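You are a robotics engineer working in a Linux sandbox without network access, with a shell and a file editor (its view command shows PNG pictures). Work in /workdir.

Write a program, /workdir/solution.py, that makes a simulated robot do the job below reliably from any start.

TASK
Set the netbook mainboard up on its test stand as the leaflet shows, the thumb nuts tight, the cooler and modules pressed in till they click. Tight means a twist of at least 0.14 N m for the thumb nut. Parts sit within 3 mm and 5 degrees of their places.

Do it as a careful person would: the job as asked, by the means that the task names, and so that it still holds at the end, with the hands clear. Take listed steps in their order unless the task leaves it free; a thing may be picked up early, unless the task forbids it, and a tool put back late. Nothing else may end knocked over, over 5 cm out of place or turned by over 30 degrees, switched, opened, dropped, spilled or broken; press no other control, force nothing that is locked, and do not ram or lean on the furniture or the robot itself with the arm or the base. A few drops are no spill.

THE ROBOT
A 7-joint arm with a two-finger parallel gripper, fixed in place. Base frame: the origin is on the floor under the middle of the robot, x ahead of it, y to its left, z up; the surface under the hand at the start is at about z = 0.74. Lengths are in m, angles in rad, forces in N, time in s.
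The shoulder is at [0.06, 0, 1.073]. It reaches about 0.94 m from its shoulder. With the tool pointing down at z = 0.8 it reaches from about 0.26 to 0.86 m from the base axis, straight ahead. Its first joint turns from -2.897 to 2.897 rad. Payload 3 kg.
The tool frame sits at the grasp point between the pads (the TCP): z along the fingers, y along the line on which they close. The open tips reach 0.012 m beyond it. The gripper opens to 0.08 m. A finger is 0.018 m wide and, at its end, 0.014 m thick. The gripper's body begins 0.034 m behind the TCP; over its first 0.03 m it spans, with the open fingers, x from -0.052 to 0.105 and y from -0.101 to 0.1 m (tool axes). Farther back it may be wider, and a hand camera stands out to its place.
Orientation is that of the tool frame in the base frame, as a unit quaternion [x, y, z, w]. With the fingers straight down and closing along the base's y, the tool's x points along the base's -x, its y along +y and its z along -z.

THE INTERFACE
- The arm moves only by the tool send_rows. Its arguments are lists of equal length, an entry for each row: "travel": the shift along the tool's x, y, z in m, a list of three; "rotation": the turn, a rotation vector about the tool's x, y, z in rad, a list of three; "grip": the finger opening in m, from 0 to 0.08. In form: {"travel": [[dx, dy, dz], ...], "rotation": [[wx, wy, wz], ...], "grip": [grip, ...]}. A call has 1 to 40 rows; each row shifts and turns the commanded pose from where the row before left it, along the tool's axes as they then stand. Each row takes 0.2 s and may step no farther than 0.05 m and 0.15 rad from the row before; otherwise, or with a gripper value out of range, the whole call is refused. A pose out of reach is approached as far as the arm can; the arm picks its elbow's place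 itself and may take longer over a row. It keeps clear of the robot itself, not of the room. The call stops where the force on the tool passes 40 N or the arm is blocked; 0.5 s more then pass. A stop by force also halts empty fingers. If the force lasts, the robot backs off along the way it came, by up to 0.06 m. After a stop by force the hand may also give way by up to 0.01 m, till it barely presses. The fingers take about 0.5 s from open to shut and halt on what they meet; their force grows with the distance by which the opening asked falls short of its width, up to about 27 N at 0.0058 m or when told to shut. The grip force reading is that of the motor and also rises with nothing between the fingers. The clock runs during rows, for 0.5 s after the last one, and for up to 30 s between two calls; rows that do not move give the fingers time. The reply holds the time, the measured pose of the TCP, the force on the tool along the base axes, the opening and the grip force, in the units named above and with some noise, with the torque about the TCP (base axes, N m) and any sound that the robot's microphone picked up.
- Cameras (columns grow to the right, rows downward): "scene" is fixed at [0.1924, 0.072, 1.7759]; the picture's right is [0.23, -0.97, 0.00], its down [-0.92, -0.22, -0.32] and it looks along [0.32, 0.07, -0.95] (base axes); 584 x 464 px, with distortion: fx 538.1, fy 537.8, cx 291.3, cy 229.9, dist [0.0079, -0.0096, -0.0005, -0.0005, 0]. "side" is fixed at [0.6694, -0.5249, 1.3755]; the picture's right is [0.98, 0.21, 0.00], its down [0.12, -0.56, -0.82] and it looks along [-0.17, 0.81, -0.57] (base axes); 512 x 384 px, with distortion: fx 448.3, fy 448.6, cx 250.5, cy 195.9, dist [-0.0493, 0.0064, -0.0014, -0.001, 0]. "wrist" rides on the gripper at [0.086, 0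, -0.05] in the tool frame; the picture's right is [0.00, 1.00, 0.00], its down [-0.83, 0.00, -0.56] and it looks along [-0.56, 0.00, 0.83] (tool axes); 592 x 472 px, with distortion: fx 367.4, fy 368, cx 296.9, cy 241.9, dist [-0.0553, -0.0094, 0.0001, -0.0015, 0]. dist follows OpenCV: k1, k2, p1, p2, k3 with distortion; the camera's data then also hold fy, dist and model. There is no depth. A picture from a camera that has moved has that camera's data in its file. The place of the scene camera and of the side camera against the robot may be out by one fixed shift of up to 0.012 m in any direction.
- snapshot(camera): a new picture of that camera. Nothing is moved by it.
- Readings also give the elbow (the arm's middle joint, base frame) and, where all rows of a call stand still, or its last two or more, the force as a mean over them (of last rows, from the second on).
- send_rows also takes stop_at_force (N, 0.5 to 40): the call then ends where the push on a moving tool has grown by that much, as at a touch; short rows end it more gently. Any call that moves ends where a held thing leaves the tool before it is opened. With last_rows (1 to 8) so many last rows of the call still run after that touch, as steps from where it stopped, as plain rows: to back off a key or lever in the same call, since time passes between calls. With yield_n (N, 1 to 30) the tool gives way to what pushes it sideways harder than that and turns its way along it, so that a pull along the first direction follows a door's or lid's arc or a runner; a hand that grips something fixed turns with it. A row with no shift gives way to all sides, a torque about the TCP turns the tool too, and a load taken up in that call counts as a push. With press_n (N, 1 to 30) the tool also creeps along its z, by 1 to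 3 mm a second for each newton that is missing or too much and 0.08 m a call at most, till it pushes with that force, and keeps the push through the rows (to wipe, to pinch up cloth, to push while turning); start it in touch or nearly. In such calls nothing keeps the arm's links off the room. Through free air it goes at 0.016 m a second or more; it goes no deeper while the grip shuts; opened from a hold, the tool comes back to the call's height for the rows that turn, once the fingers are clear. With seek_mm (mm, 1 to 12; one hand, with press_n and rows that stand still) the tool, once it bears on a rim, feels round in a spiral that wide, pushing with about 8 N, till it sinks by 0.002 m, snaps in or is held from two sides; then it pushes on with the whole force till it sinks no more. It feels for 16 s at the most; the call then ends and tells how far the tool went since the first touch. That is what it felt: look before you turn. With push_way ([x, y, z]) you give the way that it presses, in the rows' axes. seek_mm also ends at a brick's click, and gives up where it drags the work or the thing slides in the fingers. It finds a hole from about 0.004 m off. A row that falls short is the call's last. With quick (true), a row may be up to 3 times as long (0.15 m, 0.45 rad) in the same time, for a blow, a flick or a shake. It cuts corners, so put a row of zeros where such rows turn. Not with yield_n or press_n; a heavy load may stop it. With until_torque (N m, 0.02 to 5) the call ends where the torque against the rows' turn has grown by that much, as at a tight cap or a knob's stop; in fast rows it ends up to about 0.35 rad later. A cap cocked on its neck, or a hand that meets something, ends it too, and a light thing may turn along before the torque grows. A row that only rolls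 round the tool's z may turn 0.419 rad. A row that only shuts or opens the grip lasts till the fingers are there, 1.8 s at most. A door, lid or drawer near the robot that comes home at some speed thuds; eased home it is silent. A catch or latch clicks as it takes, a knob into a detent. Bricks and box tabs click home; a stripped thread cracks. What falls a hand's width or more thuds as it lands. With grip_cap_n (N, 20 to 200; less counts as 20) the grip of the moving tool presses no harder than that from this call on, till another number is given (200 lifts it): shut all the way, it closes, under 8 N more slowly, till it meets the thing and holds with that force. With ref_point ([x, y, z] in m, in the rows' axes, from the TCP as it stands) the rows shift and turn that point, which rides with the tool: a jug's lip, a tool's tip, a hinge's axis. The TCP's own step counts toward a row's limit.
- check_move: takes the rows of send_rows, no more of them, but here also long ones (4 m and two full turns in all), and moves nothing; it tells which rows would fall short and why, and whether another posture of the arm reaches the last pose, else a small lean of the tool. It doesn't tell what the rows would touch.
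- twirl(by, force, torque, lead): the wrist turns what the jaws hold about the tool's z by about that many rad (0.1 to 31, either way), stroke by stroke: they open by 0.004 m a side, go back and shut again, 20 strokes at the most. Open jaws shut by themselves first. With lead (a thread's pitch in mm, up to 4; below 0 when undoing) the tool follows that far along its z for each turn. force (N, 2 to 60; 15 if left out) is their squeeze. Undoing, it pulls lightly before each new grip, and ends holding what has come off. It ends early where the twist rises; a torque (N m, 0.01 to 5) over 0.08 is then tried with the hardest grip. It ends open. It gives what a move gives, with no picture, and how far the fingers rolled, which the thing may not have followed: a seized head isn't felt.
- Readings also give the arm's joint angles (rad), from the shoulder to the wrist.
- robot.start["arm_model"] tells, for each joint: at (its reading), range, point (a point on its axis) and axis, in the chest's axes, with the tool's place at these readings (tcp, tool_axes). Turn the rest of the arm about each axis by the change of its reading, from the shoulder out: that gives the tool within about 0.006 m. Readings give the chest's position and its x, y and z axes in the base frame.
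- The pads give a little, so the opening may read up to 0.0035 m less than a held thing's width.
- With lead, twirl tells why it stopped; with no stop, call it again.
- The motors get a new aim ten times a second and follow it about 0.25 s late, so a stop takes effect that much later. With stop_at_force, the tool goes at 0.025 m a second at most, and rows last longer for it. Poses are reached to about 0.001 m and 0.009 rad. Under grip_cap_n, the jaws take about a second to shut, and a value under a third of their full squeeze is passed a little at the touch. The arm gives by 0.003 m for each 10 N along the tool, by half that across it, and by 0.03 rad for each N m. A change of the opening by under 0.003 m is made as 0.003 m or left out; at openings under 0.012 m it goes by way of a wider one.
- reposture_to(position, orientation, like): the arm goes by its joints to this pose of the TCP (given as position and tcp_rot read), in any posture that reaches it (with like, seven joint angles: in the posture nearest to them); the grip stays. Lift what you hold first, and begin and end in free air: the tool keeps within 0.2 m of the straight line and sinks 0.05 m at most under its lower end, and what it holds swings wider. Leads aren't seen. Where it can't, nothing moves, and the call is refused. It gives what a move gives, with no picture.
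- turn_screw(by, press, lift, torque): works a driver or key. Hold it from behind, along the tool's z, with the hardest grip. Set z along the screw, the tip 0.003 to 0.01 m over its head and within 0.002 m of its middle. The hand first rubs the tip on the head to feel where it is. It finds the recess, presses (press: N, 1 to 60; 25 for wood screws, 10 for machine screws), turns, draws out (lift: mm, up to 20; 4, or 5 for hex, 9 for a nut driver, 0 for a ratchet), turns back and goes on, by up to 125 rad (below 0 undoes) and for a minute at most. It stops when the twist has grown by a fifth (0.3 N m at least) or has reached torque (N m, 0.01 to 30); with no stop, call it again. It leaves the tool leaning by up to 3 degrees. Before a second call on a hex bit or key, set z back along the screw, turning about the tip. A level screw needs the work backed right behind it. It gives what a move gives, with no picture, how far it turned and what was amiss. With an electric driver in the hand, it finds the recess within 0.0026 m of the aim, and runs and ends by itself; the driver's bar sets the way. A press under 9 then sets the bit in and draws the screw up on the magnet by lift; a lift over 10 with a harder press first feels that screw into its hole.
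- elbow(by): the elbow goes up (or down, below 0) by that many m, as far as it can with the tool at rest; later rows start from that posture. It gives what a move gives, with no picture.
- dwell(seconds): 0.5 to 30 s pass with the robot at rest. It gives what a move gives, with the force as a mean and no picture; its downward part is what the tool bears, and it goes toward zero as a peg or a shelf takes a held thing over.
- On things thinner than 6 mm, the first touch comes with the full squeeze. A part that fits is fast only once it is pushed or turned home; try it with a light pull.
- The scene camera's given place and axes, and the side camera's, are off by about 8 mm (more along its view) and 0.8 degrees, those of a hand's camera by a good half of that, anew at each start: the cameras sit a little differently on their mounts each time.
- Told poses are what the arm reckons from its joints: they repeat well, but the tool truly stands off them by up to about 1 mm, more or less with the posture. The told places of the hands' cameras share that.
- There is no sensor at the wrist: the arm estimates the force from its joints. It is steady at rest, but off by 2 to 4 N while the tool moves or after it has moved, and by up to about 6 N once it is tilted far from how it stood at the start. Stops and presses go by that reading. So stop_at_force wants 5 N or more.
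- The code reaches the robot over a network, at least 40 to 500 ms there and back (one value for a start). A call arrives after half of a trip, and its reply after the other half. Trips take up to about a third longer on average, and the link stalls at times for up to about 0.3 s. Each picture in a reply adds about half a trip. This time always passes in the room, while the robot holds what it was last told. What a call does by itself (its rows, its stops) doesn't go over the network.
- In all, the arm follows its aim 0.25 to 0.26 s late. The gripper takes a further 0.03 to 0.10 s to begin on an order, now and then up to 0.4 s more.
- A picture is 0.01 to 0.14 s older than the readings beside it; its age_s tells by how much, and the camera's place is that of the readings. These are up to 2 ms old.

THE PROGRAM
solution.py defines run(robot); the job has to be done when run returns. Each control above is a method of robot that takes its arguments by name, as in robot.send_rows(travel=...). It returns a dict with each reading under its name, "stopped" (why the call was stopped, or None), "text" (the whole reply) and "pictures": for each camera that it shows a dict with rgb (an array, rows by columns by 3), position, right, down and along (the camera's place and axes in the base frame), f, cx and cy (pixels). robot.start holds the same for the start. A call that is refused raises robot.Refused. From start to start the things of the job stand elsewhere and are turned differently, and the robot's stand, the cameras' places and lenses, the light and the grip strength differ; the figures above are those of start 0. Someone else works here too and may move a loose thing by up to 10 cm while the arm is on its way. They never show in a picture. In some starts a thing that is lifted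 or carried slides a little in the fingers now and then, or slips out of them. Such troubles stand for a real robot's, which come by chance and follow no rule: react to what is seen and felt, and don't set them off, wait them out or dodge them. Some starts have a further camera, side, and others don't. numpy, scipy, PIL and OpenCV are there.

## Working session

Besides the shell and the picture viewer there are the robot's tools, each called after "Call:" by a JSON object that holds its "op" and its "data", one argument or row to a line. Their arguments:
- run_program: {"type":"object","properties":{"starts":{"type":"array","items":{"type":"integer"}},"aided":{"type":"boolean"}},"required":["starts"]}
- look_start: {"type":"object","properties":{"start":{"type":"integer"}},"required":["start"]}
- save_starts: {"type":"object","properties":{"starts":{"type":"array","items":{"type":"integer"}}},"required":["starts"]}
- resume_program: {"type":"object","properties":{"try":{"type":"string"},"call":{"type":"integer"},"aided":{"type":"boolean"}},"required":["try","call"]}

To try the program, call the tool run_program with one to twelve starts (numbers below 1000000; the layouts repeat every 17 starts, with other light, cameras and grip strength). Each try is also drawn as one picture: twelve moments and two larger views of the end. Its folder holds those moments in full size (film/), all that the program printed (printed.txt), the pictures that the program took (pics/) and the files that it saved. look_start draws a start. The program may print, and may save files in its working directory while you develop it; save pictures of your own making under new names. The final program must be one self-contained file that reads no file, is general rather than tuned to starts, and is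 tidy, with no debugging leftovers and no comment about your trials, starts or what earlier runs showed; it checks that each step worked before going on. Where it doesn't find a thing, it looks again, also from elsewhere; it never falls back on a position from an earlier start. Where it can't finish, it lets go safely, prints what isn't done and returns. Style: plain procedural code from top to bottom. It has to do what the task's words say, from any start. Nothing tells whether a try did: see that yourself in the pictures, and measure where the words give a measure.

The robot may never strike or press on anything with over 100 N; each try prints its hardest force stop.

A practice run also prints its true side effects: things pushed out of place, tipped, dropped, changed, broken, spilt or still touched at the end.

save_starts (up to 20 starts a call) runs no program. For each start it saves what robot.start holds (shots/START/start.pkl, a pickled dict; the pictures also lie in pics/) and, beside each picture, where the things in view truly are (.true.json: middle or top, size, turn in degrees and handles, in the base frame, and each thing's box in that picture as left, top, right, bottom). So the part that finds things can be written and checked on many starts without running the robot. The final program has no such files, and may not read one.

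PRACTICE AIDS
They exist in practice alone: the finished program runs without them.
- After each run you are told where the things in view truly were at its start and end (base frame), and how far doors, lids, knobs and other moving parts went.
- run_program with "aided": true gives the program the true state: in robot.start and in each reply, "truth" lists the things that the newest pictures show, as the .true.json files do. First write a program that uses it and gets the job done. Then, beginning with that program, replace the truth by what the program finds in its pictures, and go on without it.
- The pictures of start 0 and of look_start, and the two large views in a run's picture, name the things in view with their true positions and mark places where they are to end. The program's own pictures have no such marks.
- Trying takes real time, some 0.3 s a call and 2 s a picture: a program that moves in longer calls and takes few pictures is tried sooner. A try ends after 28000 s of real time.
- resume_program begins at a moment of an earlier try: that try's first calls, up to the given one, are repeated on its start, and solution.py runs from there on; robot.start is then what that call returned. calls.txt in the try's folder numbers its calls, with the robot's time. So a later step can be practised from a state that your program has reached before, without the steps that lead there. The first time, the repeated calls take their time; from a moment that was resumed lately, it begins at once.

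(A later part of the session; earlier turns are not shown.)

```bash
cd /workdir && wc -l src/* && cat build
```

```text
  134 src/a_base.py
   91 src/a_shapes.py
  177 src/b_arm.py
  208 src/c_see.py
   95 src/d_stand.py
  117 src/e_survey.py
  249 src/f_handle.py
  272 src/f_lost.py
  237 src/g_steps.py
   27 src/z_run.py
 1607 total
#!/bin/bash
# ./build [final | "[('RUN', CALL, {inject}), ...]"]
cd /workdir; cat src/*.py > prog.py
if [ "$1" = final ]; then grep -v '# dbg$' prog.py > solution.py; else cat prog.py dev.py > solution.py
if [ -n "$1" ]; then sed -i "s/^_RESUME = None/_RESUME = $1/" solution.py; fi; fi
cat prog.py dev.py > devprog.py
if [ -n "$INJ" ]; then sed -i "s/^_INJECT = {}/_INJECT = $INJ/" solution.py; fi
python3 -m py_compile solution.py
```

```bash
cd /workdir && cat src/a_base.py src/a_shapes.py src/b_arm.py
```

```text
"""Sets the netbook mainboard up on its test stand. Lengths are in mm, angles in rad."""
from types import SimpleNamespace

import cv2
import numpy as np
from numpy import pi
from numpy.linalg import inv, norm
from scipy.ndimage import gaussian_filter
from scipy.optimize import least_squares
from scipy.spatial import ConvexHull
from scipy.spatial.transform import Rotation

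UP = np.array([0.0, 0.0, 1.0])
SHOULDER = np.array([60.0, 0.0, 1073.0])
TABLE_HEIGHT = 740.0
PLATE_HEIGHT = 8.0
LEAST_TILT, MOST_TILT = -0.85, 0.55

job = SimpleNamespace()


class Trouble(Exception):
    """A step did not work out."""


class Lost(Exception):
    """The job cannot go on."""


class Slipped(Trouble):
    """The held part has left the fingers."""


# ---------------------------------------------------------------- geometry

def frame(x=0.0, y=0.0, z=0.0, yaw=0.0, pitch=0.0, roll=0.0):
    pose = np.eye(4)
    pose[:3, :3] = Rotation.from_euler("ZYX", [yaw, pitch, roll]).as_matrix()
    pose[:3, 3] = x, y, z
    return pose


def offset(values):
    """A pose from a shift and a rotation vector."""
    pose = np.eye(4)
    pose[:3, :3] = Rotation.from_rotvec(values[3:]).as_matrix()
    pose[:3, 3] = values[:3]
    return pose


def difference(start, end):
    """The shift and rotation vector that lead from one pose to another, in the first one's axes."""
    step = inv(start) @ end
    return np.r_[step[:3, 3], Rotation.from_matrix(step[:3, :3]).as_rotvec()]


def shifted(pose, shift):
    pose = pose.copy()
    pose[:3, 3] += shift
    return pose


def apply(pose, points):
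    return np.asarray(points, float) @ pose[:3, :3].T + pose[:3, 3]


def unit(vector):
    return vector / (norm(vector, axis=-1, keepdims=True) + 1e-12)


def wrap(angle, middle=0.0):
    return (angle - middle + pi) % (2 * pi) - pi + middle


def heading(pose):
    """The yaw of a part or of the hand, read from its y axis."""
    return np.arctan2(-pose[0, 1], pose[1, 1])


def lean_of(pose):
    return np.arccos(np.clip(pose[2, 2], -1, 1))


def bearing(point):
    return np.arctan2(point[1] - SHOULDER[1], point[0] - SHOULDER[0])


def hand_pose(point, yaw, tilt=0.0):
    """Fingers down and the camera looking along yaw; a positive tilt lowers the camera."""
    return frame(*point, yaw=yaw, pitch=pi - tilt)


def prism(outline, bottom, top):
    """A solid as two rings of corners; the outline runs counter-clockwise."""
    return np.array([[[x, y, z] for x, y in outline] for z in (bottom, top)], float)


def box(x, y, width, depth, bottom, top):
    return prism([(x + i * width / 2, y + j * depth / 2) for i, j in ((-1, -1), (1, -1), (1, 1), (-1, 1))], bottom, top)


def cylinder(x, y, radius, bottom, top):
    return prism([(x + radius * np.cos(a), y + radius * np.sin(a)) for a in np.arange(24) * pi / 12], bottom, top)


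def patch(x, y, width, depth, level):
    """A flat face, which shows from above only."""
    return box(x, y, width, depth, level, level)[1]


def disc(x, y, radius, level):
    return cylinder(x, y, radius, level, level)[1]


def both_faces(solid):
    return [solid[1], solid[0, ::-1]]


def stood_up(*pieces):
    """Pieces that were drawn lying on their backs, raised to face along -y."""
    return [apply(frame(roll=pi / 2), piece) for piece in pieces]


def card(width, height, shoulder, notch, *faces):
    edge, tab = width / 2, width / 2 - shoulder
    rim = [(-tab, 0), (notch - 1, 0), (notch - 1, 3.5), (notch + 1, 3.5), (notch + 1, 0), (tab, 0),
           (tab, 7.3), (edge, 7.3), (edge, height), (-edge, height), (-edge, 7.3), (-tab, 7.3)]
    return stood_up(*both_faces(prism(rim, -0.6, 0.6)), *faces)


def corners_of(shape):
    return np.vstack([piece.reshape(-1, 3) for piece in shape])


# ---------------------------------------------------------------- the things, each as solids and faces

STUDS = [(-66, -42), (66, -42), (-66, 42), (66, 42)]
SHAPES = {
    "spacer": [cylinder(0, 0, 6.5, 0.3, 12), *both_faces(cylinder(0, 0, 6.5, 0, 12)),
               *both_faces(cylinder(0, 0, 2.75, 0, 12))],
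    "nut": [cylinder(0, 0, 10, 4.7, 13), *both_faces(cylinder(0, 0, 10, 4.7, 13)),
            *both_faces(cylinder(0, 0, 2.4, 0, 13)), disc(0, 0, 6, 0)[::-1]],
    "heat sink": [box(0, 0, 40, 40, 0, 22)] + [patch(0, y, 40, 2, 22) for y in np.linspace(-19, 19, 9)],
    "fan": [box(0, 0, 40, 40, 5, 15), disc(0, 0, 18.7, 15), disc(0, 0, 7.15, 15)]
           + [apply(frame(yaw=k * pi / 2), box(22.5, 0, 0, 16, 0, 13)) for k in range(4)],
    "board": [box(0, 0, 156, 108, -2, 0), box(-24, 0, 45, 45, 0, 7), box(14, 12, 6, 72.4, 0, 6),
              box(35, 12, 6, 72.4, 0, 6), box(-24, 43, 25.2, 6.4, 0, 6), box(-24, -43, 25.2, 6.4, 0, 6),
              box(24, -44, 25.2, 6.4, 0, 6), box(-66, 0, 9.2, 14.5, 0, 6), box(60, 0, 8.8, 16, 0, 11)]
             + [disc(x, y, 6, 0) for x, y in STUDS],
    "memory module": card(67.6, 30, 0.1, 8.5, patch(-14.5, 19, 29.3, 12.4, 1.8),
                          *[patch(x, 19, 11, 16.5, 1.7) for x in (9, 24.3)],
                          *[patch(x, 19, 11, 16.5, -1.7)[::-1] for x in (-24.3, -9, 9, 24.3)]),
    "drive card": card(22, 42, 1, 5, patch(0, 24.85, 19.7, 29.5, 2.4)),
    "radio card": card(22, 30, 1, -5, patch(0, 18.7, 19.5, 16.6, 2.4)),
    "fault display": card(22, 34, 1, 1.5, patch(0, 20.8, 19.2, 20, 2.4)),
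    "boot stick": stood_up(box(0, 29, 17, 34, -3.3, 3.3), box(0, 6, 12, 12, -2.25, 2.25)),
    "clock battery": stood_up(cylinder(0, 18, 10.4, -2.4, 2.4), box(0, 4.5, 9, 9, -2.3, 2.3)),
    "rack": [box(0, 0, 92, 170, 0, 10)],
    "leaflet": [apply(frame(y=-40, roll=pi / 3), box(0, 50, 420, 100, 0, 0))],
    "rest": [box(-51, 0, 12, 64, -24, -2), box(51, 0, 12, 64, -24, -2), box(0, 0, 90, 24, -24, -18)],
    "stand": [box(0, 0, 189, 149, -8, 0)] + [cylinder(x, y + 5, 2.5, 0, 20.4) for x, y in STUDS],
}
RACK_SLOTS = [("memory module", 0, 34), ("memory module", 0, 70), ("drive card", -26, -2), ("radio card", 26, -2),
              ("fault display", -26, -38), ("boot stick", 26, -38), ("clock battery", 0, -72)]

# Where the fingers take a part: its width between them, the grasp point, and the hand's yaws against the part.
ROUND, SQUARE, EDGEWISE = np.arange(24) * pi / 12, np.arange(4) * pi / 2, (pi / 2, -pi / 2)
GRIPS = {
    "spacer": (12.5, (0, 0, 15), ROUND),
    "nut": (19.6, (0, 0, 16.5), ROUND),
    "board": (41.5, (17, 0, 15), EDGEWISE),
    "heat sink": (40, (0, 0, 22), SQUARE),
    "fan": (45, (0, 0, 16), SQUARE),
    "memory module": (67.6, (0, 0, 25), EDGEWISE),
    "drive card": (22, (0, 0, 34), EDGEWISE),
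    "radio card": (22, (0, 0, 25), EDGEWISE),
    "fault display": (22, (0, 0, 27), EDGEWISE),
    "boot stick": (17, (0, 0, 37), EDGEWISE),
    "clock battery": (20.5, (0, 0, 22), EDGEWISE),
}


def new_thing(name, pose, fixed=False, slot=None):
    """A thing is fixed once it is fitted, and has strayed once it may lie in any way."""
    return SimpleNamespace(name=name, pose=pose, fixed=fixed, slot=slot, strayed=False)


def forget(thing):
    job.things = [other for other in job.things if other is not thing]


def play(thing):
    """How much wider than a part the fingers open: on the board, a socket stands close by."""
    return 4.4 if thing.name == "board" else 6.5


def is_card(thing):
    return any(thing.name == slot[0] for slot in RACK_SLOTS)


def bounds(name):
    """The middle and the size of the box around a thing."""
    corners = corners_of(SHAPES[name])
    return (corners.max(0) + corners.min(0)) / 2, corners.max(0) - corners.min(0)


def hull_corners(name):
    corners = corners_of(SHAPES[name])
    return corners[ConvexHull(corners, qhull_options="QJ").vertices]


def skeleton(name):
    """Points along the edges of a thing, for judging the room around it."""
    if name == "leaflet":
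        x, along = np.meshgrid(np.linspace(-211, 211, 43), np.arange(0, 330, 10))
        return apply(frame(y=-35, roll=1.08), np.c_[x.ravel(), along.ravel(), 0 * x.ravel()])
    rings = [ring for piece in SHAPES[name] for ring in piece.reshape(-1, *piece.shape[-2:])]
    points = np.vstack([np.linspace(a, b, int(norm(b - a) / 3) + 2) for ring in rings
                        for a, b in zip(ring, np.roll(ring, 1, axis=0))])
    return points[np.unique(np.round(points / 2), axis=0, return_index=True)[1]]


SKELETONS = {name: skeleton(name) for name in SHAPES}


# ---------------------------------------------------------------- moving the arm

def note(reply):
    job.reading = reply
    job.tool = offset(np.r_[1000 * np.array(reply["position"]), Rotation.from_quat(reply["tcp_rot"]).as_rotvec()])
    job.gap = 1000 * reply["finger_gap"]
    heard = str(reply.get("heard"))
    job.clicked = "snap" in heard or "click" in heard or (job.clicked and "pop" not in heard)


def is_holding():
    return job.reading["finger_force"] > 8 and job.gap > 5


def send(poses, loaded=False, **options):
    """Runs the tool through the poses, one to a row. Tells whether it got through unstopped."""
    for first in range(0, len(poses), 40):
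        batch = poses[first:first + 40]
        rows = np.array([difference(a, b) for a, b in zip([job.aim] + batch, batch)])
        note(job.robot.send_rows(travel=(rows[:, :3] / 1000).tolist(), rotation=rows[:, 3:].tolist(),
                                 grip=[job.opening / 1000] * len(rows), **options))
        job.aim = job.tool if job.reading["stopped"] else batch[-1]
        if job.held is not None and not is_holding():
            raise Slipped(f"the {job.held.name} slipped out of the fingers")
        if job.reading["stopped"]:
            return False
    if not loaded:
        # The joints stick a little, so one reading corrects the commanded pose only in part.
        error = difference(job.aim, job.tool)
        job.aim = job.aim @ offset(error * (1.0 if norm(error[:3]) > 2.5 else 0.25))
    return True


def line(start, goal, step):
    change = difference(start, goal)
    count = int(max(norm(change[:3]) / step, norm(change[3:]) / 0.13)) + 1
    return [start @ offset(change * (k + 1) / count) for k in range(count)]


def move(goal, step=30.0, **options):
    return send(line(job.aim, goal, step), **options)


def set_fingers(opening):
    job.opening = opening
    send([job.aim], loaded=True)


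def posture(pose):
    """How far the joints stay from their limits with the elbow upright, and the last joint's angle for that."""
    axis, spins = pose[:3, 2], np.linspace(-3.92, 2.35, 300)
    link = np.outer(np.sin(spins), pose[:3, 1]) - np.outer(np.cos(spins), pose[:3, 0])
    wrist = pose[:3, 3] - 207 * axis - 88 * link - SHOULDER
    span, outward, hinge = norm(wrist, axis=1), unit(wrist * [1, 1, 0]), np.cross(link, axis)
    bend = np.arccos(np.clip((392.8 ** 2 + span ** 2 - 326.6 ** 2) / (2 * 392.8 * span), -1, 1))
    dip = (np.arcsin(-wrist[:, 2] / span) + bend + 0.2116)[:, None]
    forearm = outward * np.cos(dip) - UP * np.sin(dip)
    roll = np.arccos(np.clip((hinge * np.cross(UP, outward)).sum(1), -1, 1))
    k = np.argmin(25 * abs((forearm * hinge).sum(1)) + roll)
    pitch = np.arctan2(forearm[k] @ link[k], forearm[k] @ axis)
    return min((718 - span[k]) / 60, (span[k] - 222) / 60, 0.9 - roll[k], pitch + 0.35,
               spins[k] + 3.58, 1.98 - spins[k]), spins[k]


def comfort(pose):
    """Below 0, a pose is out of reach."""
    return posture(pose)[0]


def stance(pose):
    """A hand pose as place, lean and spin, of which the spin follows the last joint."""
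    lean = np.cross(-UP, pose[:3, 2])
    lean = unit(lean) * np.arcsin(min(norm(lean), 1.0))
    yaw = heading(offset(np.r_[0, 0, 0, -lean]) @ pose)
    return np.r_[pose[:3, 3], lean, wrap(yaw - bearing(pose[:3, 3]), -posture(pose)[1])]


def sweep(start, goal):
    """Poses along a line that keeps off the robot's base and turns the hand the way its joint allows."""
    first, last = stance(start), stance(goal)
    nearest = min(340, norm((first[:3] - SHOULDER)[:2]), norm((last[:3] - SHOULDER)[:2]))
    turn = abs(last[6] - first[6]) + abs(wrap(bearing(last) - bearing(first))) + norm(last[3:6] - first[3:6])
    count = int(max(norm(last[:3] - first[:3]) / (40 if job.held is None else 14), turn / 0.13)) + 1
    poses = [start]
    for k in range(1, count + 1):
        now = first + (last - first) * k / count
        radial = (now[:3] - SHOULDER) * [1, 1, 0]
        point = now[:3] + unit(radial) * max(0, nearest - norm(radial))
        pose = offset(np.r_[point, now[3:6]]) @ hand_pose((0, 0, 0), now[6] + bearing(point))
        poses += line(poses[-1], pose, 48)
    return poses[1:]


def obstacles(names=None, without=None):
    return np.vstack([np.zeros((0, 3))] + [apply(thing.pose, SKELETONS[thing.name]) for thing in job.things
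                                           if thing is not without and (names is None or thing.name in names)])


def clearance(pose, opening, points):
    """The least distance between the points and the hand, taken as boxes that reach back up the arm."""
    x, y, z = apply(inv(pose), points).T
    finger = (-9.5, 9.5, opening / 2, opening / 2 + 15 + 0.75 * np.clip(-6 - z, 0, 16), 12.2)
    least = 99.0
    for x0, x1, y0, y1, front in (finger, (-24, 24, -1, 102, -34), (-33, 33, -1, 102, -55), (-53, 0, -1, 25, -42),
                                  (74, 111, -1, 15, -42), (0, 90, -1, 8, -62), (-50, 85, -1, 70, -105)):
        gaps = np.stack([np.maximum(x0 - x, x - x1), np.maximum(y0 - abs(y), abs(y) - y1), z - front])
        least = (norm(np.maximum(gaps, 0), axis=0) + np.minimum(gaps.max(0), 0)).min(initial=least)
    return least


def ground(points, margin):
    """How high the table, or what stands on it, reaches within the margin around each point."""
    corner = points.reshape(-1, 3).min(0)[:2] - margin - 2
    cells = (points[..., :2] - corner).astype(int)
    heights = np.full(cells.reshape(-1, 2).max(0)[::-1] + margin + 2, job.table, np.float32)
    solids = [apply(thing.pose, piece.reshape(-1, 3)) for thing in job.things if thing.name != "leaflet"
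              for piece in SHAPES[thing.name]]
    for solid in sorted(solids, key=lambda solid: solid[:, 2].max()):
        cv2.fillConvexPoly(heights, cv2.convexHull((solid[:, :2] - corner).astype(np.int32)), solid[:, 2].max())
    heights = cv2.dilate(heights, cv2.getStructuringElement(cv2.MORPH_ELLIPSE, (2 * margin + 1,) * 2))
    return heights[cells[..., 1], cells[..., 0]]


def finger_tips(opening):
    return np.array([[x, side * (opening / 2 + y), 12.2] for x in (-9, 9) for side in (-1, 1) for y in (0, 14)])


def underside():
    """The foremost points of the hand and of what it holds, in the hand's axes."""
    body = [[x, y, -34] for x in (-24, 24) for y in range(-100, 101, 20)]
    body += [[x, y, z] for x, z in ((-52, -43), (74, -55), (96, -43)) for y in (-14, 14)]
    load = [] if job.held is None else [apply(job.hold, SKELETONS[job.held.name])]
    return np.vstack([finger_tips(job.opening), body] + load)


def raised(pose, level):
    return shifted(pose, UP * max(0, level - apply(pose, underside())[:, 2].min()))


def plan_route(stops):
    """Up, along the stops and over what is in the way; a load stays low, so that it cannot fall far."""
    if job.held is None:
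        stops = [raised(pose, job.table + 80) for pose in stops]
    track = [stops[0]] + [pose for a, b in zip(stops, stops[1:]) for pose in sweep(a, b)]
    if job.held is not None:
        places = np.array([pose[:3, 3] for pose in track])
        points = np.array([apply(pose, underside()) for pose in track])
        room_to_slide = max(11, 12 - apply(job.hold, SKELETONS[job.held.name])[:, 2].min())
        needed = places[:, 2] + (ground(points, 16) + room_to_slide - points[..., 2]).max(1)
        needed[[0, -1]] = np.maximum(needed, places[:, 2])[[0, -1]]
        way = np.r_[0, np.cumsum(norm(np.diff(places[:, :2], axis=0), axis=1))]
        levels = (needed - 0.7 * np.maximum(abs(way - way[:, None]) - 8, 0)).max(1)
        track = [shifted(pose, UP * (level - pose[2, 3])) for pose, level in zip(track, levels)]
    climb = line(job.aim, track[0], 15 if job.held is None else 5)
    return climb + [pose for a, b in zip(track, track[1:]) for pose in line(a, b, 48)]


def travel(goal):
    """Goes to a pose at or above the goal, drawing back from the leaflet on the way where need be."""
    routes = [plan_route([job.aim, goal])]
    for thing in job.things:
        for margin in (60, 110, 160) if thing.name == "leaflet" else ():
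            via = [shifted(pose, -thing.pose[:3, 1] * max(0, apply(inv(thing.pose), pose[:3, 3])[1] + margin))
                   for pose in (job.aim, goal)]
            routes.append(plan_route([job.aim, *via, goal]))
    leaflet = obstacles(["leaflet"])
    route = max(routes, key=lambda poses: min([20] + [clearance(pose, 80, leaflet) for pose in poses]))
    if not send(route):
        log('travel stopped', job.reading["stopped"])  # dbg
        raise Trouble("the arm was stopped on its way")
    joints = job.reading["joint angles"]
    if abs(joints[2] * np.sin(joints[1])) > 0.15:
        note(job.robot.elbow(by=0.3))
        job.aim = job.tool
        move(route[-1])
```

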